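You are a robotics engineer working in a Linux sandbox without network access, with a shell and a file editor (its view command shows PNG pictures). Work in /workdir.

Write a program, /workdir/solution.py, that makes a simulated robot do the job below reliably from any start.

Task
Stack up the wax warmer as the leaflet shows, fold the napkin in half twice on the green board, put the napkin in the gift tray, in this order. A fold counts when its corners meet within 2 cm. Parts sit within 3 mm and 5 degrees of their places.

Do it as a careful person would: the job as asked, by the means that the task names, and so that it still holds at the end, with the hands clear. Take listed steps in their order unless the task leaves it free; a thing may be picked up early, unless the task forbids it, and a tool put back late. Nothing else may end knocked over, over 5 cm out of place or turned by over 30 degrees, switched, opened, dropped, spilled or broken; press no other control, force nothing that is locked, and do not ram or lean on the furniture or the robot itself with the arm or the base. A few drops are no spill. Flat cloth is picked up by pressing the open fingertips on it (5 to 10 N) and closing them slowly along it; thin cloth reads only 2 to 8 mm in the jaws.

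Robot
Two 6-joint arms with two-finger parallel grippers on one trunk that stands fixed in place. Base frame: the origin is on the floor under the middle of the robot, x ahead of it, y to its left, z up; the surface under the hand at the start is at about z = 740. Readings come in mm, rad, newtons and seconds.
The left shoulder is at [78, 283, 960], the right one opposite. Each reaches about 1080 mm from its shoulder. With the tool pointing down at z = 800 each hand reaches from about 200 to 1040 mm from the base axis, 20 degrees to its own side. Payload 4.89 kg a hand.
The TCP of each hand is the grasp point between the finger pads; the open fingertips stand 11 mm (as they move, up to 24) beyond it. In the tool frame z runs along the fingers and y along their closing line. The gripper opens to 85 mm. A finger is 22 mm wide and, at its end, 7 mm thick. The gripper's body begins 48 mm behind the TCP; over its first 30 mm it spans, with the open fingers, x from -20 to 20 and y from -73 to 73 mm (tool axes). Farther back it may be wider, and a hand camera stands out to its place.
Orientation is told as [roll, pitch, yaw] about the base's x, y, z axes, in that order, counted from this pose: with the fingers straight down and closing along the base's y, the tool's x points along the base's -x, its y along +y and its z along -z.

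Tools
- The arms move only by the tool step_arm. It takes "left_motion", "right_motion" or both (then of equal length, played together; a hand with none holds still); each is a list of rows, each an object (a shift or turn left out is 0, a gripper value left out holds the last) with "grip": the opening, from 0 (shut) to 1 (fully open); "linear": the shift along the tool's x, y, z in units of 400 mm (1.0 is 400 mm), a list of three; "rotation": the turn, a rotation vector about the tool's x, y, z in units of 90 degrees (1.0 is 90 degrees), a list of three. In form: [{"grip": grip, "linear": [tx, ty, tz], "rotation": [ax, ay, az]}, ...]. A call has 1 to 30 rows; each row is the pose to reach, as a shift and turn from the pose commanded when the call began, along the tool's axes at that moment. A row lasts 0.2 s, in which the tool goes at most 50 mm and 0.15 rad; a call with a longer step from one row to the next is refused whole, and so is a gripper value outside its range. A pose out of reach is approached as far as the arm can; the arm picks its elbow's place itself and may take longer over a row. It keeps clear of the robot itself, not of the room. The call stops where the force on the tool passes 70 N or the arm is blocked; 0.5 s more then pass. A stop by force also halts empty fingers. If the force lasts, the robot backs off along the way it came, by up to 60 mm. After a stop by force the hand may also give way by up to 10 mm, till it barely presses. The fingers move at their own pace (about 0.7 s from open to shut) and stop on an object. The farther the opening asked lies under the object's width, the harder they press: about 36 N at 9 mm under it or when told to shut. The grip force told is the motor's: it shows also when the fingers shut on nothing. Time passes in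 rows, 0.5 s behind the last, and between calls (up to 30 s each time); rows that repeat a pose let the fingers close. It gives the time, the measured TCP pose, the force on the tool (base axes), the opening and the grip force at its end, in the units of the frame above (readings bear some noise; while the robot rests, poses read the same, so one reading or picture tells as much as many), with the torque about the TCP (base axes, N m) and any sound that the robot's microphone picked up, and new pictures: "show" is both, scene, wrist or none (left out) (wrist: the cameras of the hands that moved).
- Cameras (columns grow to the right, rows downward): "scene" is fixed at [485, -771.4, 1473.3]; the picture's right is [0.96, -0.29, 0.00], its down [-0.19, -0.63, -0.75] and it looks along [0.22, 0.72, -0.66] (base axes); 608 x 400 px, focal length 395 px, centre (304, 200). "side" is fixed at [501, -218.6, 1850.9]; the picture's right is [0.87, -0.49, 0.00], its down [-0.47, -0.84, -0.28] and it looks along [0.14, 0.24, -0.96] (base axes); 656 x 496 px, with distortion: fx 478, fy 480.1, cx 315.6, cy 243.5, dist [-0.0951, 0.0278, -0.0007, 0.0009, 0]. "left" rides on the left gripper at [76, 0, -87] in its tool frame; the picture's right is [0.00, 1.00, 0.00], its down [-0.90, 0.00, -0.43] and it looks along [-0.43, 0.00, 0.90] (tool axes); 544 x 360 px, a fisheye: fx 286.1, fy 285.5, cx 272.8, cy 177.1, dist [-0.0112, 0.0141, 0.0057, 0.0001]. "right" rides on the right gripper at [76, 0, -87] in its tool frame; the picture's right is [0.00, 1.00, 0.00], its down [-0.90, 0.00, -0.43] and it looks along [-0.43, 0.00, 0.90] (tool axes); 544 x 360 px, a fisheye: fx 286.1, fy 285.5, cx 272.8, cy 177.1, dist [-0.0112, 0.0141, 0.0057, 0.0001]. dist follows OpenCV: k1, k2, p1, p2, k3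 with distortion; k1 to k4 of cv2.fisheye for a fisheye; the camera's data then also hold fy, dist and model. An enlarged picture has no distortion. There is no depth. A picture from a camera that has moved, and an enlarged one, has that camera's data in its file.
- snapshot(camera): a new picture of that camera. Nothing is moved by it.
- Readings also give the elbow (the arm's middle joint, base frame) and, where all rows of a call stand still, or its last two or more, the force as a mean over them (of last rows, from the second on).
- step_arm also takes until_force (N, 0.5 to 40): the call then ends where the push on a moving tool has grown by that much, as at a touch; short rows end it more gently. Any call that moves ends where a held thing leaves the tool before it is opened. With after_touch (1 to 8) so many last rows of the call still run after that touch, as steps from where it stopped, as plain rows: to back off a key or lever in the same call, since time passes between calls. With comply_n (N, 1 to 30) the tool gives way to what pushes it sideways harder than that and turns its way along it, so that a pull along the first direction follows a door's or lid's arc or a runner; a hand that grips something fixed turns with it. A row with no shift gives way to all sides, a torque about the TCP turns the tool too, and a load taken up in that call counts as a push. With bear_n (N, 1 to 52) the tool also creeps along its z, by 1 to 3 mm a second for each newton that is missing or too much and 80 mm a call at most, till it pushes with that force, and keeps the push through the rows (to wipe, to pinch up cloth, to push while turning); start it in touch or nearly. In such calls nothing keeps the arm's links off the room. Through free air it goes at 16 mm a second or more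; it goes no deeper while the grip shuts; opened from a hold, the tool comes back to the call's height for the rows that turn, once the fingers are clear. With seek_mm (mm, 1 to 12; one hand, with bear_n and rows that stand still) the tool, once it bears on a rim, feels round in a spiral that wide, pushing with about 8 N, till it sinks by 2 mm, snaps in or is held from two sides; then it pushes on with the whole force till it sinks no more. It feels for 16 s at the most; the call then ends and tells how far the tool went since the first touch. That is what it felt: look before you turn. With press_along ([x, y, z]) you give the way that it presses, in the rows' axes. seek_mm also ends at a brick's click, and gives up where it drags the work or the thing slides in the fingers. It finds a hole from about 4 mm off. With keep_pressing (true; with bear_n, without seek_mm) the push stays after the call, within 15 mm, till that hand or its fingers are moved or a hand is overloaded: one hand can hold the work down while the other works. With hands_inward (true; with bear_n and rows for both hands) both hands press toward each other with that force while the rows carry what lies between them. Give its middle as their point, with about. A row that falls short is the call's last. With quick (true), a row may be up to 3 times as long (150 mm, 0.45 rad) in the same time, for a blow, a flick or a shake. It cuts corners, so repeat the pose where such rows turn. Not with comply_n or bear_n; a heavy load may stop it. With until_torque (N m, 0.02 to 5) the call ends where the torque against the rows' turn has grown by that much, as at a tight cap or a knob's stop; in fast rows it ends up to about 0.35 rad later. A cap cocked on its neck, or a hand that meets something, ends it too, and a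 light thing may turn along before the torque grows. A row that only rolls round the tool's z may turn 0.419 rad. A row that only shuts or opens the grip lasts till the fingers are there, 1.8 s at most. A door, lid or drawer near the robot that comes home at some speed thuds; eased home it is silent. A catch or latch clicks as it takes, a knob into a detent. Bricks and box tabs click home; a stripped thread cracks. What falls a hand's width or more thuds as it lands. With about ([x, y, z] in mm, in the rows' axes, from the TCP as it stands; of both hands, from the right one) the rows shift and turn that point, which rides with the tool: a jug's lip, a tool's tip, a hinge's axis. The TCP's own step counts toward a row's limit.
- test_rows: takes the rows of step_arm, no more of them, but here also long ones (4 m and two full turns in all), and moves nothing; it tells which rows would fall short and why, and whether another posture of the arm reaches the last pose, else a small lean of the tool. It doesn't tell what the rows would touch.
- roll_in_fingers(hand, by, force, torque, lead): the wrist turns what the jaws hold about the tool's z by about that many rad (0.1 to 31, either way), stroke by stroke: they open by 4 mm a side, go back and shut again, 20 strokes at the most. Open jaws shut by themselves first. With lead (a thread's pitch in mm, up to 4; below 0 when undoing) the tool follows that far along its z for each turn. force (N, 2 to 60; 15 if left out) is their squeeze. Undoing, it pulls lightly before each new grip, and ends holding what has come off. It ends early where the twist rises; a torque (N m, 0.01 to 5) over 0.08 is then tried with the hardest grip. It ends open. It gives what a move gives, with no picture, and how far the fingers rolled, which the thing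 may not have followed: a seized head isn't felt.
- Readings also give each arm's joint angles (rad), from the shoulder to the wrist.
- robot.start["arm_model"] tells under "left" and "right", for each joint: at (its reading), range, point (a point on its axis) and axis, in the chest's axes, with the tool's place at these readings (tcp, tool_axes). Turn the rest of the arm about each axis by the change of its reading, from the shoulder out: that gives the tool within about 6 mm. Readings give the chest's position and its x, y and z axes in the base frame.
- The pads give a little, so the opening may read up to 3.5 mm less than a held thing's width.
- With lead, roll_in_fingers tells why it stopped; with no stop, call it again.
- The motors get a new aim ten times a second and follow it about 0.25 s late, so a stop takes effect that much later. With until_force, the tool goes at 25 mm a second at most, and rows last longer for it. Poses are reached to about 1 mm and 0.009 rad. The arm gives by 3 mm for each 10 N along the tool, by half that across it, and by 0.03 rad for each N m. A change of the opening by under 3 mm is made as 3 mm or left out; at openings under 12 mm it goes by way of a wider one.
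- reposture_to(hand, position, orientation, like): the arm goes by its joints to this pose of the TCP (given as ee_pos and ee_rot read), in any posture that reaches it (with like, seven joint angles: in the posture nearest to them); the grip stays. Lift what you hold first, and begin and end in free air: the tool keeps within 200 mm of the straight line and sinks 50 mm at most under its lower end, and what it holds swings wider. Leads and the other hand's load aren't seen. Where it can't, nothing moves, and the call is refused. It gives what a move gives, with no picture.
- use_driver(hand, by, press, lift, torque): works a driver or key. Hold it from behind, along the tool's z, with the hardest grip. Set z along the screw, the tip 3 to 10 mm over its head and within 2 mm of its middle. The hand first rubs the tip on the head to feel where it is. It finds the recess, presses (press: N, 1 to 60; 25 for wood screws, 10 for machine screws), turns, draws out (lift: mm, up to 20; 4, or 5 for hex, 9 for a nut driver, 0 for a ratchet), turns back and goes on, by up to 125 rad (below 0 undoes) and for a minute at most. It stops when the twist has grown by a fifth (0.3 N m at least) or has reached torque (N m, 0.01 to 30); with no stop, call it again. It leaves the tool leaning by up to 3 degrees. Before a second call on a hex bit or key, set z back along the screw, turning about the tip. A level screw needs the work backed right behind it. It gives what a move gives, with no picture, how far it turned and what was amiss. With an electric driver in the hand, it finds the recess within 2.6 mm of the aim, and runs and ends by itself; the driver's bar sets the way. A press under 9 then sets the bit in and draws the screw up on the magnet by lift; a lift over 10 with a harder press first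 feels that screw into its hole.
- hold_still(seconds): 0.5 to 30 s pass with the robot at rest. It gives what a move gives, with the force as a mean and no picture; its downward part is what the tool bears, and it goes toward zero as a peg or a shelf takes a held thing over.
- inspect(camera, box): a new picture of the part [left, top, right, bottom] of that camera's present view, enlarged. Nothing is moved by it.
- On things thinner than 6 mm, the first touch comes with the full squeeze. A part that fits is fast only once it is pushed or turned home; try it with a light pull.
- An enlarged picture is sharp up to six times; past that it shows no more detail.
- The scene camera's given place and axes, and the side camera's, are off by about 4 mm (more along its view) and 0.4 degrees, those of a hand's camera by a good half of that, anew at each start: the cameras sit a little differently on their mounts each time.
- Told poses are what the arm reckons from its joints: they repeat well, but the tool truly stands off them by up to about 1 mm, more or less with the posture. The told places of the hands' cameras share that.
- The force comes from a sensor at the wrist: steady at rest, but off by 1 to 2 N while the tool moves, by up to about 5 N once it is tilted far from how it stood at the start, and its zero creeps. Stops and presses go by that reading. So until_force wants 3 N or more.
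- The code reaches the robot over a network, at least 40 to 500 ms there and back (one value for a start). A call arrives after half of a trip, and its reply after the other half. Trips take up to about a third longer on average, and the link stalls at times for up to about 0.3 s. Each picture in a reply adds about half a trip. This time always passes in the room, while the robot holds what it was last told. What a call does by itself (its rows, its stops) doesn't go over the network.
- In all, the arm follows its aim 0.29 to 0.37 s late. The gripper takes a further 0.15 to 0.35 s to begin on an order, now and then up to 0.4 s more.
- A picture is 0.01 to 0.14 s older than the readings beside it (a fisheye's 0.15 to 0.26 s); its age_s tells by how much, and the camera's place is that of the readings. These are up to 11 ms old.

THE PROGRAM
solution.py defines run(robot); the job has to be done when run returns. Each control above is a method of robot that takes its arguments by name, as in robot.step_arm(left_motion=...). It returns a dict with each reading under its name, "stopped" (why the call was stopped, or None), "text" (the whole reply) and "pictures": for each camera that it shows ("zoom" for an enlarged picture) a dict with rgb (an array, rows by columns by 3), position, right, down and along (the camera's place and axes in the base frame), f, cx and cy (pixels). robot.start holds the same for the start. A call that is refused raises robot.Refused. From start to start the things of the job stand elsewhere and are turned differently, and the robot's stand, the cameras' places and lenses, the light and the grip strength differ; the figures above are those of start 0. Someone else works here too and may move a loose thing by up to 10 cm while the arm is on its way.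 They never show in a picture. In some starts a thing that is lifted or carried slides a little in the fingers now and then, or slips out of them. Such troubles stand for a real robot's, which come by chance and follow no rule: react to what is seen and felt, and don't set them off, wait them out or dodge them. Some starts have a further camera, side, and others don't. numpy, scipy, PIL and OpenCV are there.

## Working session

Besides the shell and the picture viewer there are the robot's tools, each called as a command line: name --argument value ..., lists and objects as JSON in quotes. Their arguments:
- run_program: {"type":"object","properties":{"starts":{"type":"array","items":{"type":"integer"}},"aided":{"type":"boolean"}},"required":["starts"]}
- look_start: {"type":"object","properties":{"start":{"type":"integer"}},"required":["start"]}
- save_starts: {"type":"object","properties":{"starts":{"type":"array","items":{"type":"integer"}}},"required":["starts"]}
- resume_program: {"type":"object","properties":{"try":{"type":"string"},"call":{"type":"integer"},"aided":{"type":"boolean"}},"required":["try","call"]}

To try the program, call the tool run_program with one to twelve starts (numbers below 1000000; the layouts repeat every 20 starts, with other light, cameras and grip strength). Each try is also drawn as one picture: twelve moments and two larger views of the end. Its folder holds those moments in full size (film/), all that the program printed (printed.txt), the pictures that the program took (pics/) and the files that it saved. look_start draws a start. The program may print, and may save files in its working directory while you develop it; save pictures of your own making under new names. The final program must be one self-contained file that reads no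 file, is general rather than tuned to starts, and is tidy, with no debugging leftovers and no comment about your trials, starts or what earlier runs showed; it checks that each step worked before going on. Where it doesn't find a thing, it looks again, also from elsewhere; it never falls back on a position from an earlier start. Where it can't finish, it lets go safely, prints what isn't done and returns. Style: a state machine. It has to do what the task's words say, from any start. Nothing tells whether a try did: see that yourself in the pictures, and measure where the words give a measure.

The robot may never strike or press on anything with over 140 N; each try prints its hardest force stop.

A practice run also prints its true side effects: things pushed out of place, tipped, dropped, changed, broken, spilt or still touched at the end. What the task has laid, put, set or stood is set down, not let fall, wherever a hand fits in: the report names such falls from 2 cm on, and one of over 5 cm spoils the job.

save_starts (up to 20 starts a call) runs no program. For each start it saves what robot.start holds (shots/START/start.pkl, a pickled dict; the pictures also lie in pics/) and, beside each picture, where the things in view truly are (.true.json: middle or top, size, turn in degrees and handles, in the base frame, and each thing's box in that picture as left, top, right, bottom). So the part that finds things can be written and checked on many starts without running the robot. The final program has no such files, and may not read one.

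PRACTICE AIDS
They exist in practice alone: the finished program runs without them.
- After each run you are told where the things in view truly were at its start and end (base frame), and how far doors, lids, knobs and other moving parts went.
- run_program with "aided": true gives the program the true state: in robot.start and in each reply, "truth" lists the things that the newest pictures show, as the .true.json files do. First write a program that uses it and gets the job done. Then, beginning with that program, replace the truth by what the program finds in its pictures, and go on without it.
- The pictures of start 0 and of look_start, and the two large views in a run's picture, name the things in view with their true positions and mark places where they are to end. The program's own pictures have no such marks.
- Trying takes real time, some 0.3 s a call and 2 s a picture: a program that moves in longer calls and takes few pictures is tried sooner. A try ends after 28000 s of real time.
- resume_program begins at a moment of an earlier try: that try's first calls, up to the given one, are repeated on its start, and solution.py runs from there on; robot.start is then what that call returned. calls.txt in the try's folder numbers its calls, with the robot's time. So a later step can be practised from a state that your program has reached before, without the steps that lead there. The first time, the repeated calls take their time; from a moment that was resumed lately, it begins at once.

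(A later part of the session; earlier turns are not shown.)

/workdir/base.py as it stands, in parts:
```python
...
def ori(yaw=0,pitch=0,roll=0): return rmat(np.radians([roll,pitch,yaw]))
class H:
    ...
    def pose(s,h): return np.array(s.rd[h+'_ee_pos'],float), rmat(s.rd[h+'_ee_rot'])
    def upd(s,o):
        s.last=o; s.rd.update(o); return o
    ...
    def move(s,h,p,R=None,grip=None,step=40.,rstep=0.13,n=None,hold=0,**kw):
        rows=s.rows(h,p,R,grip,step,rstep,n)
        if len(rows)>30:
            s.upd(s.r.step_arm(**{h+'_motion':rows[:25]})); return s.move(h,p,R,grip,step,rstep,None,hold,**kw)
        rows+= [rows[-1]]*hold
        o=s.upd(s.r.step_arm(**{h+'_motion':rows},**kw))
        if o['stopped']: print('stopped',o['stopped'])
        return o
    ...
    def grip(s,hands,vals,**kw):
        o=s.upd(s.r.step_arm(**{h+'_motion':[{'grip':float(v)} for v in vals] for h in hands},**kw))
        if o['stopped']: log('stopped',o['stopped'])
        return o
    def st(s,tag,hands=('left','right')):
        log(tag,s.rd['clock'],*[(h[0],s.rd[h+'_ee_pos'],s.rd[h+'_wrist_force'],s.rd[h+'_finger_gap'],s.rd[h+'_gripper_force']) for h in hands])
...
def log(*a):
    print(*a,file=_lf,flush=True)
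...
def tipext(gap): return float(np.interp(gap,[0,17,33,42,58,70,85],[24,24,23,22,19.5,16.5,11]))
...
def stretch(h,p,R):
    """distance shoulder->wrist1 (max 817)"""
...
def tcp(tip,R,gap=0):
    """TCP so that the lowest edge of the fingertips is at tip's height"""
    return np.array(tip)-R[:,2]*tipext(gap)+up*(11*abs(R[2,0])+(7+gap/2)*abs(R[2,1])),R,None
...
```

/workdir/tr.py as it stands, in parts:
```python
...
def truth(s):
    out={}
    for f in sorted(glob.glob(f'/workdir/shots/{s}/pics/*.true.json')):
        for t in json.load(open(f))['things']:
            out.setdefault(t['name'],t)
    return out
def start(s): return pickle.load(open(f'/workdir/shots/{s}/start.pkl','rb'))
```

View /workdir/view/a.png

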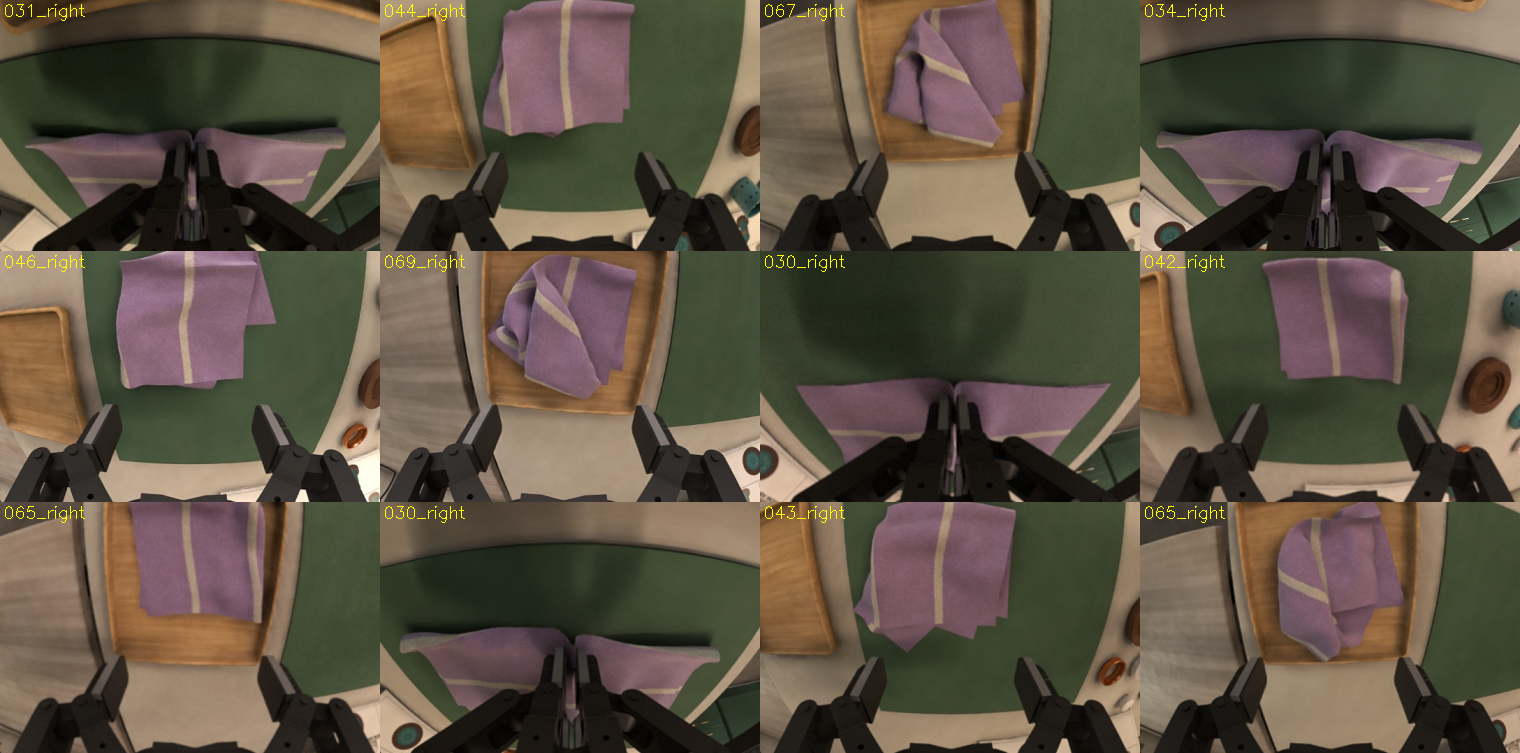

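```bash
cd /workdir && ls && cat base.py && cat cloth.py && cat solution.py && cat tr.py last.sh lg.sh && ls runs
```

```text
base.py
cloth.py
counter.txt
last.sh
lg.sh
mont.py
pics
runs
shots
solution.py
start0
tr.py
view
import numpy as np, cv2, math, pickle, json
from scipy.spatial.transform import Rotation as Rot
R0=np.diag([-1.,1.,-1.])
def rmat(rpy): return Rot.from_euler('xyz',rpy).as_matrix()@R0
def ori(yaw=0,pitch=0,roll=0): return rmat(np.radians([roll,pitch,yaw]))
class H:
    def __init__(s,robot):
        s.r=robot; s.last=robot.start; s.rd=dict(robot.start)
    def pose(s,h): return np.array(s.rd[h+'_ee_pos'],float), rmat(s.rd[h+'_ee_rot'])
    def upd(s,o):
        s.last=o; s.rd.update(o); return o
    def rows(s,h,p,R=None,grip=None,step=40.,rstep=0.13,n=None):
        p0,Rc=s.pose(h)
        if R is None: R=Rc
        d=Rc.T@(np.array(p,float)-p0); rv=Rot.from_matrix(Rc.T@R).as_rotvec()
        if n is None: n=max(1,int(math.ceil(max(np.linalg.norm(d)/step,np.linalg.norm(rv)/rstep))))
        rows=[]
        for i in range(1,n+1):
            r={'linear':list(d*i/n/400),'rotation':list(rv*i/n/(math.pi/2))}
            if grip is not None: r['grip']=grip
            rows.append(r)
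        return rows
    def move(s,h,p,R=None,grip=None,step=40.,rstep=0.13,n=None,hold=0,**kw):
        rows=s.rows(h,p,R,grip,step,rstep,n)
        if len(rows)>30:
            s.upd(s.r.step_arm(**{h+'_motion':rows[:25]})); return s.move(h,p,R,grip,step,rstep,None,hold,**kw)
        rows+= [rows[-1]]*hold
        o=s.upd(s.r.step_arm(**{h+'_motion':rows},**kw))
        if o['stopped']: print('stopped',o['stopped'])
        return o
    def path(s,ways,**kw):
        """ways: {hand:[(p,R,grip),...]} one row per entry"""
        args={}
        for h,W in ways.items():
            p0,Rc=s.pose(h); rows=[]
            for p,R,gr in W:
                r={'linear':list(Rc.T@(np.array(p,float)-p0)/400),'rotation':list(Rot.from_matrix(Rc.T@R).as_rotvec()/(math.pi/2))}
                if gr is not None: r['grip']=float(gr)
                rows.append(r)
            args[h+'_motion']=rows
        o=s.upd(s.r.step_arm(**args,**kw))
        if o['stopped']: log('stopped',o['stopped'])
        return o
    def both(s,goals,step=40.,rstep=0.13,hold=0,**kw):
        """goals: {hand:(p,R,grip)}"""
        n=1
        for h,(p,R,gr) in goals.items():
            p0,Rc=s.pose(h)
            n=max(n,int(math.ceil(max(np.linalg.norm(np.array(p)-p0)/step,np.linalg.norm(Rot.from_matrix(Rc.T@R).as_rotvec())/rstep))))
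        ways={}
        for h,(p,R,gr) in goals.items():
            p0,Rc=s.pose(h); rv=Rot.from_matrix(Rc.T@R).as_rotvec()
            W=[(p0+(np.array(p)-p0)*i/n,Rc@Rot.from_rotvec(rv*i/n).as_matrix(),gr) for i in range(1,n+1)]
            ways[h]=W+[W[-1]]*hold
        if n+hold>30:
            s.path({h:W[:25] for h,W in ways.items()}); return s.both(goals,step,rstep,hold,**kw)
        return s.path(ways,**kw)
    def grip(s,hands,vals,**kw):
        o=s.upd(s.r.step_arm(**{h+'_motion':[{'grip':float(v)} for v in vals] for h in hands},**kw))
        if o['stopped']: log('stopped',o['stopped'])
        return o
    def st(s,tag,hands=('left','right')):
        log(tag,s.rd['clock'],*[(h[0],s.rd[h+'_ee_pos'],s.rd[h+'_wrist_force'],s.rd[h+'_finger_gap'],s.rd[h+'_gripper_force']) for h in hands])
    def scene(s,c,half=170,cam='scene'):
        P=s.r.start['pictures'][cam] if cam in s.r.start.get('pictures',{}) else s.r.snapshot(camera=cam)['pictures'][cam]
        d=np.array(c,float)-P['position']; z=d@P['along']; u=P['cx']+P['f']*(d@P['right'])/z; v=P['cy']+P['f']*(d@P['down'])/z; r=P['f']*half/z
        h,w=P['rgb'].shape[:2]
        o=s.upd(s.r.inspect(camera=cam,box=[int(max(0,u-r)),int(max(0,v-r)),int(min(w,u+r)),int(min(h,v+r))]))
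        for t in o.get('truth',[]):
            pass
        return o
_lf=open('log.txt','w')
def log(*a):
    print(*a,file=_lf,flush=True)
def unit(v): v=np.array(v,float); return v/np.linalg.norm(v)
import os,re,time
def startno():
    m=re.search(r'start(\d+)',os.getcwd()); return int(m.group(1)) if m else -1
up=np.array([0,0,1.])
def tipext(gap): return float(np.interp(gap,[0,17,33,42,58,70,85],[24,24,23,22,19.5,16.5,11]))
def nap(o):
    for t in o.get('truth',[]):
        if t['name']=='napkin': return t
def lognap(g,tag=''):
    t=nap(g.last)
    if t:
        C=np.array(t['own_corners']); D=np.linalg.norm(C[:,None,:2]-C[None,:,:2],axis=2)
        log('   nap',tag,C.astype(int).tolist(),t['top_z'],t['lies_open'],'d',[int(D[i,j]) for i in range(4) for j in range(i)])
def Rz(a): return Rot.from_euler('z',a,degrees=True).as_matrix()
def about(axis,deg): return Rot.from_rotvec(unit(axis)*math.radians(deg)).as_matrix()
def stretch(h,p,R):
    """distance shoulder->wrist1 (max 817)"""
    s=1 if h=='left' else -1
    B=np.array([60,420*s,960.]); W=np.array(p)-R[:,2]*242-B
    r=math.hypot(W[0],W[1]); th=math.atan2(W[1],W[0])+s*math.asin(138/r)*0
    # lateral offset of the wrist centre: -138+138+... 
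    off=-s*134.0
    th=math.atan2(W[1],W[0])-math.asin(off/r)
    a=np.array([-math.sin(th),math.cos(th),0]); ax=unit(np.cross(R[:,2],a))
    Wp=W-a*(W@a)-ax*100
    return float(np.linalg.norm(Wp))
def corners(g):
    t=nap(g.last) or nap(g.r.start); return np.array(t['own_corners'])
def tcp(tip,R,gap=0):
    """TCP so that the lowest edge of the fingertips is at tip's height"""
    return np.array(tip)-R[:,2]*tipext(gap)+up*(11*abs(R[2,0])+(7+gap/2)*abs(R[2,1])),R,None
def counter():
    f='/workdir/counter.txt'; n=int(open(f).read()); open(f,'w').write(str(n+1)); return n
ZB=745.; SG={'left':1,'right':-1}
def thing(g,name):
    for src in (g.last,g.r.start):
        for t in src.get('truth',[]):
            if t['name']==name and ('top' in t or name not in('gift tray','green board')): return t
def ends(g,H): return {h:g.pose(h) for h in H}
def press(g,hands,F):
    f0={h:g.rd[h+'_wrist_force'][2] for h in hands}
    dz={h:7. for h in hands}
    for i in range(7):
        g.path({h:[(g.pose(h)[0]-up*dz[h]*k/3,g.pose(h)[1],None) for k in (1,2,3,3,3)] for h in hands})
        f={h:g.rd[h+'_wrist_force'][2]-f0[h] for h in hands}
        if all(abs(f[h]-F)<1.5 for h in hands): break
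        dz={h:(2.5 if f[h]<1.5 else (F-f[h])*.35) for h in hands}
    log('press',i,f)
def pinch(g,G,Rs,op=40,F=7,z=ZB,shift=None,**kw):
    G={h:np.array([G[h][0],G[h][1],z]) for h in G}
    g.both({h:tcp(G[h]+up*45,Rs[h])[:2]+(op/85,) for h in G})
    g.both({h:tcp(G[h]+up*6,Rs[h]) for h in G},hold=2); g.st('above',G)
    press(g,G,F); g.st('bear',G)
    gaps=list(np.arange(op-4,11,-4))+[6,0,0,0]
    Q=ends(g,G); sh=np.zeros(3) if shift is None else shift
    g.path({h:[(Q[h][0]-Q[h][1][:,2]*(tipext(x)-tipext(op))+sh*(1-x/op),Q[h][1],x/85) for x in gaps] for h in G},**kw); g.st('shut',G); lognap(g)
    return {h:G[h]+sh for h in G}
def tension(g,a,b,most=10):
    d=unit((g.pose(a)[0]-g.pose(b)[0])*[1,1,0]); tot=0
    F=lambda: (np.array(g.rd[b+'_wrist_force'])-g.rd[a+'_wrist_force'])@d/2
    f0=F()
    while tot<most:
        g.path({h:[(g.pose(h)[0]+d*s,g.pose(h)[1],None)]*3 for h,s in((a,1),(b,-1))}); tot+=2
        if F()-f0>1.5: break
    log('tension',tot,round(f0,1),round(F(),1)); lognap(g)
    return d*tot/2
def lay(g,S,Rs,dv,Hh,L,a1=0,zb=ZB,zend=7,n=24):
    ax=np.cross(up,dv); W={}
    g.both({h:tcp(np.array([*S[h][:2],zb+Hh]),about(ax,a1)@Rs[h]) for h in S},step=10,rstep=.06,hold=4); lognap(g,'prelay')
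    for h in S:
        W[h]=[]
        for t in np.linspace(0,1,n+1)[1:]:
            q=S[h]+dv*np.interp(t,[0,.3,1],[0,.3*L,L]); q[2]=zb+np.interp(t,[0,.3,1],[Hh,Hh*.72,zend])
            W[h].append(tcp(q,about(ax,a1)@Rs[h]))
    g.path(W); g.st('laid',S); lognap(g)
def release(g,hands,op=34):
    Q=ends(g,hands)
    g.path({h:[(Q[h][0]+up*(2+op/8*abs(Q[h][1][2,1]))*min(i,4),Q[h][1],op/85*min(i,4)/4) for i in range(1,7)] for h in hands})
    g.both({h:(g.pose(h)[0]+up*50,Q[h][1],None) for h in hands},step=12); lognap(g,'free')
def frame(C):
    far=sorted(C[np.argsort(C[:,0])[2:]],key=lambda c:-c[1]); near=sorted(C[np.argsort(C[:,0])[:2]],key=lambda c:-c[1])
    ex=unit((far[0]+far[1]-near[0]-near[1])*[1,1,0]); ey=np.cross(up,ex)
    return (far[0]+far[1])/2,(near[0]+near[1])/2,ex,ey,math.degrees(math.atan2(ex[1],ex[0]))
def fold1(g,B,P,ins=15):
    f,n,ex,ey,yaw=frame(corners(g))
    fh,nh=('left','right') if f[1]>0 else ('right','left'); s=SG[fh]
    G={fh:f-ex*ins,nh:n+ex*ins}; Hh=145; w=np.linalg.norm(G[fh]-G[nh])/2
    c=np.array([B[0]-15,B[1]-25-s*65,ZB]); S={fh:c+[w,0,0],nh:c-[w,0,0]}
    for t in range(0,30,4):
        if max(stretch(fh,*tcp(q,ori(y,-t))[:2]) for q,y in((G[fh]+up*Hh,yaw),(S[fh]+up*Hh,0)))<803: break
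    tl={fh:-t,nh:-t-P['n1']}; log('tilt',t,fh)
    Rs={h:ori(yaw,tl[h]) for h in G}
    g.both({h:tcp(G[h]+up*130+ey*SG[h]*(150 if h==nh else 0),Rs[h]) for h in G})
    G=pinch(g,G,Rs)
    g.both({h:tcp(G[h]+up*Hh,Rs[h]) for h in G},step=12); lognap(g,'hang')
    Rs={h:ori(0,tl[h]) for h in G}
    lay(g,S,Rs,np.array([0,s*1.,0]),Hh,150)
    release(g,G)
    g.both({h:tcp(S[h]+up*130+np.array([0,s*150+(SG[h]*200 if h==nh else 0),0]),Rs[h]) for h in G})
    return s
def fold2(g,B,P,s):
    C=corners(g); f,n,ex,ey,yaw=frame(C); m=(f+n)/2+ex*P['bias']
    fh,sh=('right','left') if s>0 else ('left','right')
    G={fh:m+ey*s*P['fi'],sh:m+ey*s*(138-P['ni'])}
    Rs={'left':about(ex,-P['t'])@ori(yaw-90),'right':about(ex,P['t'])@ori(yaw+90)}
    g.both({h:tcp(m+up*180+ey*(s*70+SG[h]*200),Rs[h]) for h in G})
    g.both({h:tcp(G[h]+up*110,Rs[h])[:2]+(P['op']/85,) for h in G})
    G=pinch(g,G,Rs,op=P['op'],F=P['F'],z=ZB+2,show='wrist'); Hh=147
    g.both({h:tcp(G[h]+up*Hh,Rs[h]) for h in G},step=12); lognap(g,'hang')
    d=tension(g,'left','right')
    S={h:G[h]+ex*55+d*SG[h] for h in G}
    lay(g,S,Rs,-ex,Hh,150,zend=10,a1=P['a2'])
    release(g,G)
    q=(S['left']+S['right'])/2-ex*150
    g.both({h:tcp(q+up*170+ey*SG[h]*170,Rs[h]) for h in G})
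    g.both({'left':(m+[-100,400,300],ori(0),1),'right':(m+[0,s*70,130],ori(0),1)},show='wrist'); lognap(g)
    return q,ex,yaw
def carry(g,Tr,tyaw,q,ex,yaw,P):
    C=corners(g); q=q+ex*((C.mean(0)-q)@ex-138)
    Rs={'right':ori(yaw+90)}
    G=pinch(g,{'right':q+ex*P['cin']},Rs,op=P['cop'],z=ZB+6,shift=ex*P['csh']*P['cop']/2); q=G['right']; q[2]=ZB; Hh=150
    g.move('right',tcp(q+up*(Hh+20),Rs['right'])[0],step=12); lognap(g,'hang')
    dv=Rz(tyaw)@np.array([1.,0,0]); S=Tr+dv*70; Rs={'right':ori(tyaw+90)}
    g.move('right',*tcp(S+up*(Hh+20),Rs['right']),step=15)
    lay(g,{'right':S},Rs,-dv,Hh-5,135,zend=12,a1=P['a3'])
    release(g,['right'])
    g.move('right',Tr+[0,0,200],Rs['right'])
    g.move('right',Tr+[30,0,140],ori(0),grip=1,show='wrist'); lognap(g,'END')
exec(open('/workdir/base.py').read()); exec(open('/workdir/cloth.py').read())
def run(robot):
    g=H(robot); v=startno()//20
    P=dict(n1=0,fi=22,ni=22,t=15,op=40,F=7,bias=0,a2=[0,30][v%2],cin=10,cop=45,csh=[0,1][v%2],a3=[30,0][v%2]); log(P)
    B=np.array(thing(g,'green board')['top']); T=thing(g,'gift tray')
    s=fold1(g,B,P); q,ex,yaw=fold2(g,B,P,s); carry(g,np.array(T['top']),T['yaw']+90,q,ex,yaw,P)
import json,glob,pickle
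def truth(s):
    out={}
    for f in sorted(glob.glob(f'/workdir/shots/{s}/pics/*.true.json')):
        for t in json.load(open(f))['things']:
            out.setdefault(t['name'],t)
    return out
def start(s): return pickle.load(open(f'/workdir/shots/{s}/start.pkl','rb'))
#!/bin/bash
# usage: last.sh nruns pattern cols width
F=""
for d in $(ls -d /workdir/runs/* | sort -V | tail -$1); do echo $d
cat $d/log.txt | cut -c1-200
F="$F $(ls $d/pics/*.png | grep -v /000_ | grep -E "${2:-.}")"
done
python3 /workdir/mont.py /workdir/view/a.png ${3:-4} ${4:-400} $F
#!/bin/bash
for d in $(ls -d /workdir/runs/* | sort -V | tail -$1); do echo "== $d"; grep -E "${2:-.}" $d/log.txt | cut -c1-170; done
002_start0
003_start0
004_start0
005_start0
006_start2
006_start22
006_start42
007_start2
007_start22
007_start42
007_start62
008_start2
008_start22
008_start42
008_start62
009_start2
009_start22
009_start42
010_start2
010_start22
010_start42
011_start2
012_start2
013_start2
014_start10
014_start18
014_start21
014_start33
```

View /workdir/start0/pics/000_left.png

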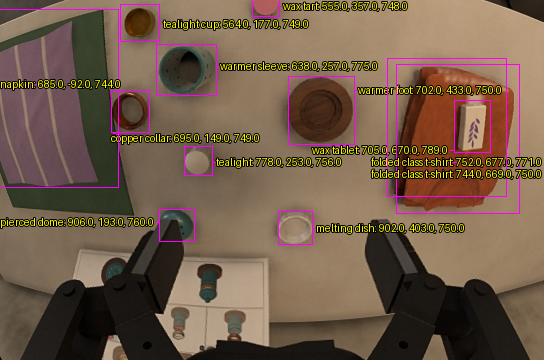

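View /workdir/start0/pics/000_side.png

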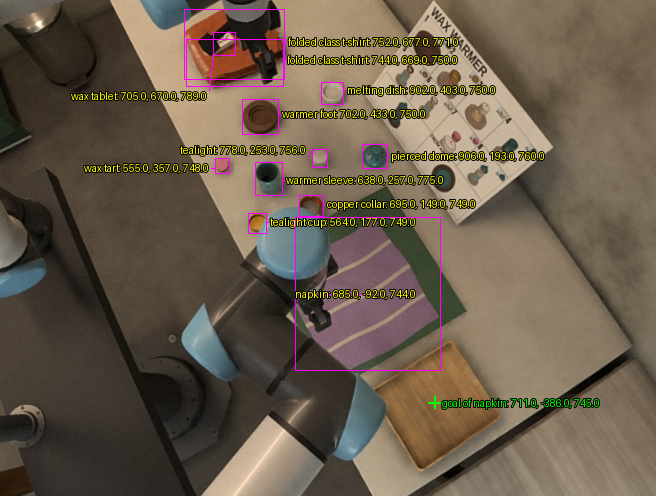

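```bash
cd /workdir && python3 -c "
from tr import *
import numpy as np
T=truth(0)
for k,v in T.items(): print({a:b for a,b in v.items() if a!='box'})
names=['warmer foot','tealight cup','tealight','warmer sleeve','copper collar','melting dish','wax tart','pierced dome']
for s in range(20):
    T=truth(s)
    print(s,[tuple(int(x) for x in T[n]['middle'][:2]) if n in T else None for n in names], T['green board'].get('top') if 'green board' in T else None)
"
```

```text
{'name': 'warmer foot', 'centre': [702.0, 433.0, 750.0], 'size': [92.0, 92.0, 20.0], 'yaw': 111.0, 'tilt': 0, 'foot_top_z': [740.0, 760.0]}
{'name': 'tealight cup', 'centre': [564.0, 177.0, 749.0], 'size': [43.0, 43.0, 18.0], 'yaw': 138.0, 'tilt': 0, 'foot_top_z': [740.0, 758.0]}
{'name': 'tealight', 'centre': [778.0, 253.0, 756.0], 'size': [38.0, 38.0, 33.0], 'yaw': -109.0, 'tilt': 0, 'foot_top_z': [740.0, 773.0]}
{'name': 'warmer sleeve', 'centre': [638.0, 257.0, 775.0], 'size': [58.0, 58.0, 70.0], 'yaw': 92.0, 'tilt': 0, 'foot_top_z': [740.0, 810.0]}
{'name': 'copper collar', 'centre': [695.0, 149.0, 749.0], 'size': [58.0, 58.0, 19.0], 'yaw': 168.0, 'tilt': 0, 'foot_top_z': [740.0, 759.0]}
{'name': 'melting dish', 'centre': [902.0, 403.0, 750.0], 'size': [58.0, 58.0, 20.0], 'yaw': 56.0, 'tilt': 0, 'foot_top_z': [740.0, 760.0]}
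{'name': 'wax tart', 'centre': [555.0, 357.0, 748.0], 'size': [34.0, 34.0, 16.0], 'yaw': -51.0, 'tilt': 0, 'foot_top_z': [740.0, 756.0]}
{'name': 'pierced dome', 'centre': [906.0, 193.0, 760.0], 'size': [64.0, 64.0, 41.0], 'yaw': -110.0, 'tilt': 0, 'foot_top_z': [740.0, 781.0]}
{'name': 'napkin', 'centre': [685.0, -92.0, 744.0], 'corners': [[826.0, -229.0, 745.0], [819.0, 52.0, 745.0], [536.0, 50.0, 745.0], [542.0, -231.0, 745.0]], 'top_z': 746.0, 'own_corners': [[536.0, 50.0, 745.0], [542.0, -231.0, 745.0], [826.0, -229.0, 745.0], [819.0, 52.0, 745.0]], 'lies_open': 1.0}
{'name': 'green board', 'top': [710.0, -70.0, 744.0], 'size': [356.0, 356.0], 'yaw': -90.0}
{'name': 'gift tray', 'top': [711.0, -386.0, 745.0], 'size': [190.0, 210.0], 'yaw': -88.0}
{'name': 'wax tablet', 'centre': [705.0, 670.0, 789.0], 'size': [42.0, 70.0, 16.0], 'yaw': -82.0, 'tilt': 0, 'foot_top_z': [781.0, 797.0]}
{'name': 'folded class t-shirt', 'centre': [752.0, 677.0, 771.0], 'size': [215.0, 244.0, 21.0], 'yaw': -89.0, 'tilt': 0, 'foot_top_z': [759.0, 783.0]}Traceback (most recent call last):
  File "<string>", line 9, in <module>
    print(s,[tuple(int(x) for x in T[n]['middle'][:2]) if n in T else None for n in names], T['green board'].get('top') if 'green board' in T else None)
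                                   ~~~~^^^^^^^^^^
KeyError: 'middle'
```

```bash
cd /workdir && python3 -c "
from tr import *
import numpy as np
names=['warmer foot','tealight cup','tealight','warmer sleeve','copper collar','melting dish','wax tart','pierced dome']
for s in range(20):
    T=truth(s)
    print(s,*['%d,%d'%tuple(T[n]['centre'][:2]) if n in T else None for n in names],'|', T['green board'].get('top')[:2] if 'green board' in T else None)
"; cat shots/0/pics/000_left.json; python3 -c "
from tr import *
s=start(0); print(s.keys()); print(s['text'][:1500] if 'text' in s else ''); print(s['arm_model']['left']); print({k:(v if k!='rgb' else v.shape) for k,v in s['pictures']['left'].items()})"
```

```text
0 702,433 564,177 778,253 638,257 695,149 902,403 555,357 906,193 | [710.0, -70.0]
1 736,329 767,620 591,537 611,356 894,340 899,557 640,441 812,477 | [710.0, 80.0]
2 743,181 598,156 848,404 710,287 896,222 928,312 628,260 624,411 | [760.0, -70.0]
3 571,376 702,510 561,591 860,506 678,359 797,358 631,508 765,609 | [710.0, 80.0]
4 710,198 586,279 853,237 808,434 771,308 863,341 526,217 598,404 | [710.0, -70.0]
5 593,191 488,136 547,314 652,431 773,224 819,115 730,115 810,401 | [660.0, -120.0]
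6 709,308 599,502 584,269 700,556 850,349 605,421 778,411 831,536 | [710.0, 30.0]
7 636,286 746,153 785,236 760,330 746,481 876,267 632,447 875,364 | [760.0, -70.0]
8 685,350 679,475 918,488 579,553 809,359 906,330 562,473 768,543 | [710.0, 80.0]
9 758,332 597,308 688,456 624,563 879,326 921,452 628,374 803,498 | [760.0, 80.0]
10 633,242 524,439 470,275 775,291 683,357 802,190 647,528 782,395 | [610.0, -20.0]
11 735,266 675,430 937,512 665,515 874,277 787,411 609,394 900,426 | [760.0, 30.0]
12 753,316 577,472 592,550 672,428 880,329 677,591 750,411 873,442 | [710.0, 80.0]
13 763,259 645,275 970,331 681,406 864,216 862,313 861,447 955,425 | [760.0, -20.0]
14 737,162 613,452 766,309 699,422 596,174 835,428 662,325 852,287 | [710.0, -70.0]
15 762,337 757,457 641,515 583,337 877,292 615,250 644,441 841,555 | [760.0, 30.0]
16 668,347 579,318 921,334 734,468 832,344 836,455 626,496 692,604 | [710.0, 80.0]
17 834,193 598,283 724,201 611,173 962,352 794,298 789,382 702,450 | [760.0, -70.0]
18 787,152 673,221 641,112 771,295 903,151 876,260 644,378 782,400 | [760.0, -120.0]
19 678,244 758,384 642,420 525,310 652,350 550,488 482,412 738,520 | [660.0, -20.0]
{"position": [622.0, 366.0, 1142.5], "right": [-0.0002, 1.0, 0.0009], "down": [0.902, -0.0002, 0.4318], "along": [0.4318, 0.0009, -0.902], "f": 286.1, "cx": 272.8, "cy": 177.1, "fy": 285.5, "dist": [-0.0112, 0.0141, 0.0057, 0.0001], "model": "fisheye", "age_s": 0.195}dict_keys(['stopped', 'text', 'clock', 'left_ee_pos', 'left_ee_rot', 'left_wrist_force', 'left_wrist_torque', 'left_finger_gap', 'left_gripper_force', 'left_joint angles', 'left_elbow', 'right_ee_pos', 'right_ee_rot', 'right_wrist_force', 'right_wrist_torque', 'right_finger_gap', 'right_gripper_force', 'right_joint angles', 'right_elbow', 'chest position', 'chest axes',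 'pictures', 'arm_model'])
clock: 0.0
left_ee_pos: [697.3, 367.6, 1056.2]
left_ee_rot: [0.0, 0.0, 0.0]
left_wrist_force: [0.0, 0.0, 0.0]
left_wrist_torque: [0.0, 0.0, 0.0]
left_finger_gap: 85.1
left_gripper_force: 0.0
left_joint angles: [-0.129, 0.332, 0.0, 1.403, 1.735, 1.571, -0.129]
left_elbow: [197.8, 430.9, 1362.0]
right_ee_pos: [554.0, -82.2, 1085.7]
right_ee_rot: [0.002, 0.0, -0.003]
right_wrist_force: [0.0, 0.0, 0.0]
right_wrist_torque: [0.0, 0.0, 0.0]
right_finger_gap: 85.1
right_gripper_force: 0.1
right_joint angles: [0.374, 0.222, 0.0, 1.468, 1.691, 1.569, 0.375]
right_elbow: [145.1, -379.1, 1375.1]
chest position: [0.1, 0.0, 959.9]
chest axes: [[1.0, -0.0002, 0.0], [0.0002, 1.0, 0.0], [0.0, 0.0, 1.0]]
{'at': [-0.12933, 0.33091, 0.0, 1.40307, 1.73468, 1.5708, -0.12881], 'range': [[-2.96706, 2.96706], [-1.65806, 1.95477], [0.0, 0.0], [0.03491, 2.86234], [-1.15192, 4.76475], [-2.96706, 2.96706], [-3.05433, 3.05433]], 'point': [[60.0, 420.0, 0.0], [77.8, 283.2, 0.0], [77.8, 283.2, 0.0], [197.8, 430.9, 401.9], [581.4, 480.7, 338.3], [597.8, 354.8, 338.3], [697.0, 367.7, 238.4]], 'axis': [[0.0, 0.0, -1.0], [-0.1289, 0.9917, 0.0], [0.0, 0.0, 0.0], [-0.1289, 0.9917, 0.0], [0.1289, -0.9917, 0.0], [0.9917, 0.1289, 0.0009], [-0.0009, -0.0002, 1.0]], 'slides': [False, False, False, False, False, False, False], 'tcp': [697.1, 367.7, 96.3], 'tool_axes': [[-1.0, -0.0004, -0.0009], [-0.0004, 1.0, 0.0002], [0.0009, 0.0002, -1.0]]}
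{'position': array([ 622. ,  366. , 1142.5]), 'right': array([-2.e-04,  1.e+00,  9.e-04]), 'down': array([ 9.020e-01, -2.000e-04,  4.318e-01]), 'along': array([ 4.318e-01,  9.000e-04, -9.020e-01]), 'f': 286.1, 'cx': 272.8, 'cy': 177.1, 'fy': 285.5, 'dist': array([-0.0112,  0.0141,  0.0057,  0.0001]), 'model': 'fisheye', 'age_s': 0.195, 'rgb': (360, 544, 3)}
```

```bash
cd /workdir && cat > solution.py <<'EOF'
exec(open('/workdir/base.py').read())
PARTS=[('tealight cup',43,9),('tealight',38,16),('warmer sleeve',58,42),('copper collar',58,9),('melting dish',58,10),('wax tart',34,8),('pierced dome',17,26)]
def run(robot):
    g=H(robot); T={}
    def up_t():
        for t in g.last.get('truth',[]): T[t['name']]=t
    up_t(); h='left'
    g.move('right',[450,-400,1050],ori(0))
    for name,d,tz in PARTS:
        c=np.array(T[name]['centre']); F=np.array(T['warmer foot']['centre'])
        t=0
        while max(stretch(h,[*c[:2],880],ori(0,-t)),stretch(h,[*F[:2],930],ori(0,-t)))>803: t+=5
        best=None
        for yaw in range(-60,61,10):
            y=ori(yaw)[:,1]; m=1e9
            for n,o in T.items():
                if n!=name and 'foot_top_z' in o and o['size'][0]<100:
                    for s in(1,-1): m=min(m,np.linalg.norm((c+s*y*(d/2+18)-o['centre'])[:2])-o['size'][0]/2)
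            sc=min(m,40)-abs(yaw)*.05
            if best is None or sc>best[0]: best=(sc,yaw)
        R=ori(best[1],-t); log(name,'yaw',best,'tilt',t)
        g.move(h,[*g.pose(h)[0][:2],940]); g.move(h,[*c[:2],900],R,grip=1,show='wrist'); up_t()
        c=np.array(T[name]['centre'])
        g.move(h,[*c[:2],850],R,grip=min(1,(d+20)/85),show='wrist'); up_t()
        c=np.array(T[name]['centre'])
        p=tcp([*c[:2],740+tz],R,d)[0]; p[2]=740+tz+tipext(d)*-R[2,2]+11*abs(R[2,0])
        g.move(h,p,R,step=20,hold=1); g.grip([h],[(d-6)/85]*3); g.st('grasp',[h])
        g.move(h,[*p[:2],940],R,step=25,show='wrist'); up_t(); log(T[name]['centre'],T[name]['tilt'])
        F=np.array(T['warmer foot']['centre']); off=(p-c)*[1,1,0]
        top=max(o['foot_top_z'][1] for n,o in T.items() if 'foot_top_z' in o and n!=name and np.linalg.norm((o['centre']-F)[:2])<10)
        q=F+off; q[2]=p[2]-740+top+8
        g.move(h,[*q[:2],940],R,step=25); g.move(h,q,R,step=25,hold=1,show='wrist'); up_t(); g.st('hover',[h])
        g.move(h,q-up*45,R,step=5,until_force=4); g.st('touch',[h]); log('bottom z',g.pose(h)[0][2]-p[2]+740)
        g.upd(robot.hold_still(seconds=.5)); g.st('still',[h])
        g.grip([h],[(d+12)/85]*3); g.move(h,g.pose(h)[0]+up*70,R,step=20,show='wrist'); up_t()
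        log('   ->',T[name],T['warmer foot']['centre'])
    g.move(h,[F[0]-160,F[1],860],ori(0,-50),show='wrist'); robot.inspect(camera='left',box=[172,40,372,240])
EOF
```

```text
(no output)
```

run_program --starts '[3,12]' --aided true

```text
start 3: the program ran to its end; ended at 158 s after 87 calls; force stops 0; side effects: none; picture: runs/015_start3/film.png
truly, at the start (base frame, mm): warmer foot middle [571.0, 376.0, 750.0], turned 90.0 degrees; tealight cup middle [702.0, 510.0, 749.0], turned -157.0 degrees; tealight middle [561.0, 591.0, 756.0], turned 104.0 degrees; warmer sleeve middle [860.0, 506.0, 775.0], turned -115.0 degrees; copper collar middle [678.0, 359.0, 749.0], turned -174.0 degrees; melting dish middle [797.0, 358.0, 750.0], turned -168.0 degrees; wax tart middle [631.0, 508.0, 748.0], turned -3.0 degrees; pierced dome middle [765.0, 609.0, 760.0], turned 167.0 degrees; napkin middle [693.0, 104.0, 744.0], its own corners [[541.0, 243.0, 745.0], [553.0, -38.0, 745.0], [837.0, -30.0, 745.0], [824.0, 251.0, 745.0]], 100% lying open; green board top [710.0, 80.0, 744.0], turned -90.0 degrees; gift tray top [722.0, -231.0, 745.0], turned -90.0 degrees; gift tray middle [722.0, -231.0, 751.0], turned -90.0 degrees
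truly, at the end (base frame, mm): warmer foot middle [570.0, 374.0, 750.0], turned 89.0 degrees; tealight cup middle [570.0, 374.0, 758.0], turned -157.0 degrees; tealight middle [570.0, 374.0, 769.0], turned 103.0 degrees; warmer sleeve middle [571.0, 374.0, 789.0], turned -115.0 degrees; copper collar middle [571.0, 374.0, 826.0], turned -174.0 degrees; melting dish middle [570.0, 374.0, 839.0], turned -168.0 degrees; wax tart middle [565.0, 580.0, 748.0], turned -3.0 degrees; pierced dome middle [570.0, 374.0, 863.0], turned 166.0 degrees; napkin middle [693.0, 104.0, 744.0], its own corners [[541.0, 243.0, 745.0], [553.0, -38.0, 745.0], [837.0, -30.0, 745.0], [824.0, 251.0, 745.0]], 100% lying open; green board top [710.0, 80.0, 744.0], turned -90.0 degrees; gift tray top [722.0, -231.0, 745.0], turned -90.0 degrees; gift tray middle [722.0, -231.0, 751.0], turned -90.0 degrees
stopped stopped in row 6 (left hand): the force on the tool changed by as much as was asked; the commanded pose now lies on the row's line, as far along as the tool got
stopped stopped in row 7 (left hand): the force on the tool changed by as much as was asked; the commanded pose now lies on the row's line, as far along as the tool got
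stopped stopped in row 10 (left hand): the force on the tool changed by as much as was asked; the commanded pose now lies on the row's line, as far along as the tool got
stopped stopped in row 6 (left hand): the force on the tool changed by as much as was asked; the commanded pose now lies on the row's line, as far along as the tool got
stopped stopped in row 5 (left hand): the force on the tool changed by as much as was asked; the commanded pose now lies on the row's line, as far along as the tool got
stopped stopped in row 6 (left hand): the force on the tool changed by as much as was asked; the commanded pose now lies on the row's line, as far along as the tool got
stopped stopped in row 5 (left hand): the force on the tool changed by as much as was asked; the commanded pose now lies on the row's line, as far along as the tool got

start 12: the program ran to its end; ended at 155 s after 87 calls; force stops 0; side effects: none; picture: runs/015_start12/film.png
truly, at the start (base frame, mm): warmer foot middle [753.0, 316.0, 750.0], turned -11.0 degrees; tealight cup middle [577.0, 472.0, 749.0], turned -13.0 degrees; tealight middle [592.0, 550.0, 756.0], turned -22.0 degrees; warmer sleeve middle [672.0, 428.0, 775.0], turned -22.0 degrees; copper collar middle [880.0, 329.0, 749.0], turned 47.0 degrees; melting dish middle [677.0, 591.0, 750.0], turned -117.0 degrees; wax tart middle [750.0, 411.0, 748.0], turned -24.0 degrees; pierced dome middle [873.0, 442.0, 760.0], turned 123.0 degrees; napkin middle [704.0, 66.0, 744.0], its own corners [[553.0, 207.0, 745.0], [563.0, -75.0, 745.0], [846.0, -70.0, 745.0], [836.0, 212.0, 745.0]], 100% lying open; green board top [710.0, 80.0, 744.0], turned -90.0 degrees; gift tray top [772.0, -232.0, 745.0], turned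 -85.0 degrees; gift tray middle [772.0, -232.0, 751.0], turned -85.0 degrees
truly, at the end (base frame, mm): warmer foot middle [752.0, 316.0, 750.0], turned -11.0 degrees; tealight cup middle [752.0, 316.0, 758.0], turned -13.0 degrees; tealight middle [752.0, 317.0, 769.0], turned -22.0 degrees; warmer sleeve middle [752.0, 316.0, 789.0], turned -22.0 degrees; copper collar middle [752.0, 316.0, 826.0], turned 47.0 degrees; melting dish middle [752.0, 316.0, 839.0], turned -117.0 degrees; wax tart middle [751.0, 316.0, 849.0], turned -24.0 degrees; pierced dome middle [752.0, 316.0, 863.0], turned 124.0 degrees; napkin middle [704.0, 66.0, 744.0], its own corners [[553.0, 207.0, 745.0], [563.0, -75.0, 745.0], [846.0, -70.0, 745.0], [836.0, 212.0, 745.0]], 100% lying open; green board top [710.0, 80.0, 744.0], turned -90.0 degrees; gift tray top [772.0, -232.0, 745.0], turned -85.0 degrees; warmer leaflet middle [1047.0, 284.0, 873.0], turned -92.0 degrees
stopped stopped in row 6 (left hand): the force on the tool changed by as much as was asked; the commanded pose now lies on the row's line, as far along as the tool got
stopped stopped in row 7 (left hand): the force on the tool changed by as much as was asked; the commanded pose now lies on the row's line, as far along as the tool got
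stopped stopped in row 10 (left hand): the force on the tool changed by as much as was asked; the commanded pose now lies on the row's line, as far along as the tool got
stopped stopped in row 6 (left hand): the force on the tool changed by as much as was asked; the commanded pose now lies on the row's line, as far along as the tool got
stopped stopped in row 5 (left hand): the force on the tool changed by as much as was asked; the commanded pose now lies on the row's line, as far along as the tool got
stopped stopped in row 6 (left hand): the force on the tool changed by as much as was asked; the commanded pose now lies on the row's line, as far along as the tool got
stopped stopped in row 7 (left hand): the force on the tool changed by as much as was asked; the commanded pose now lies on the row's line, as far along as the tool got
```

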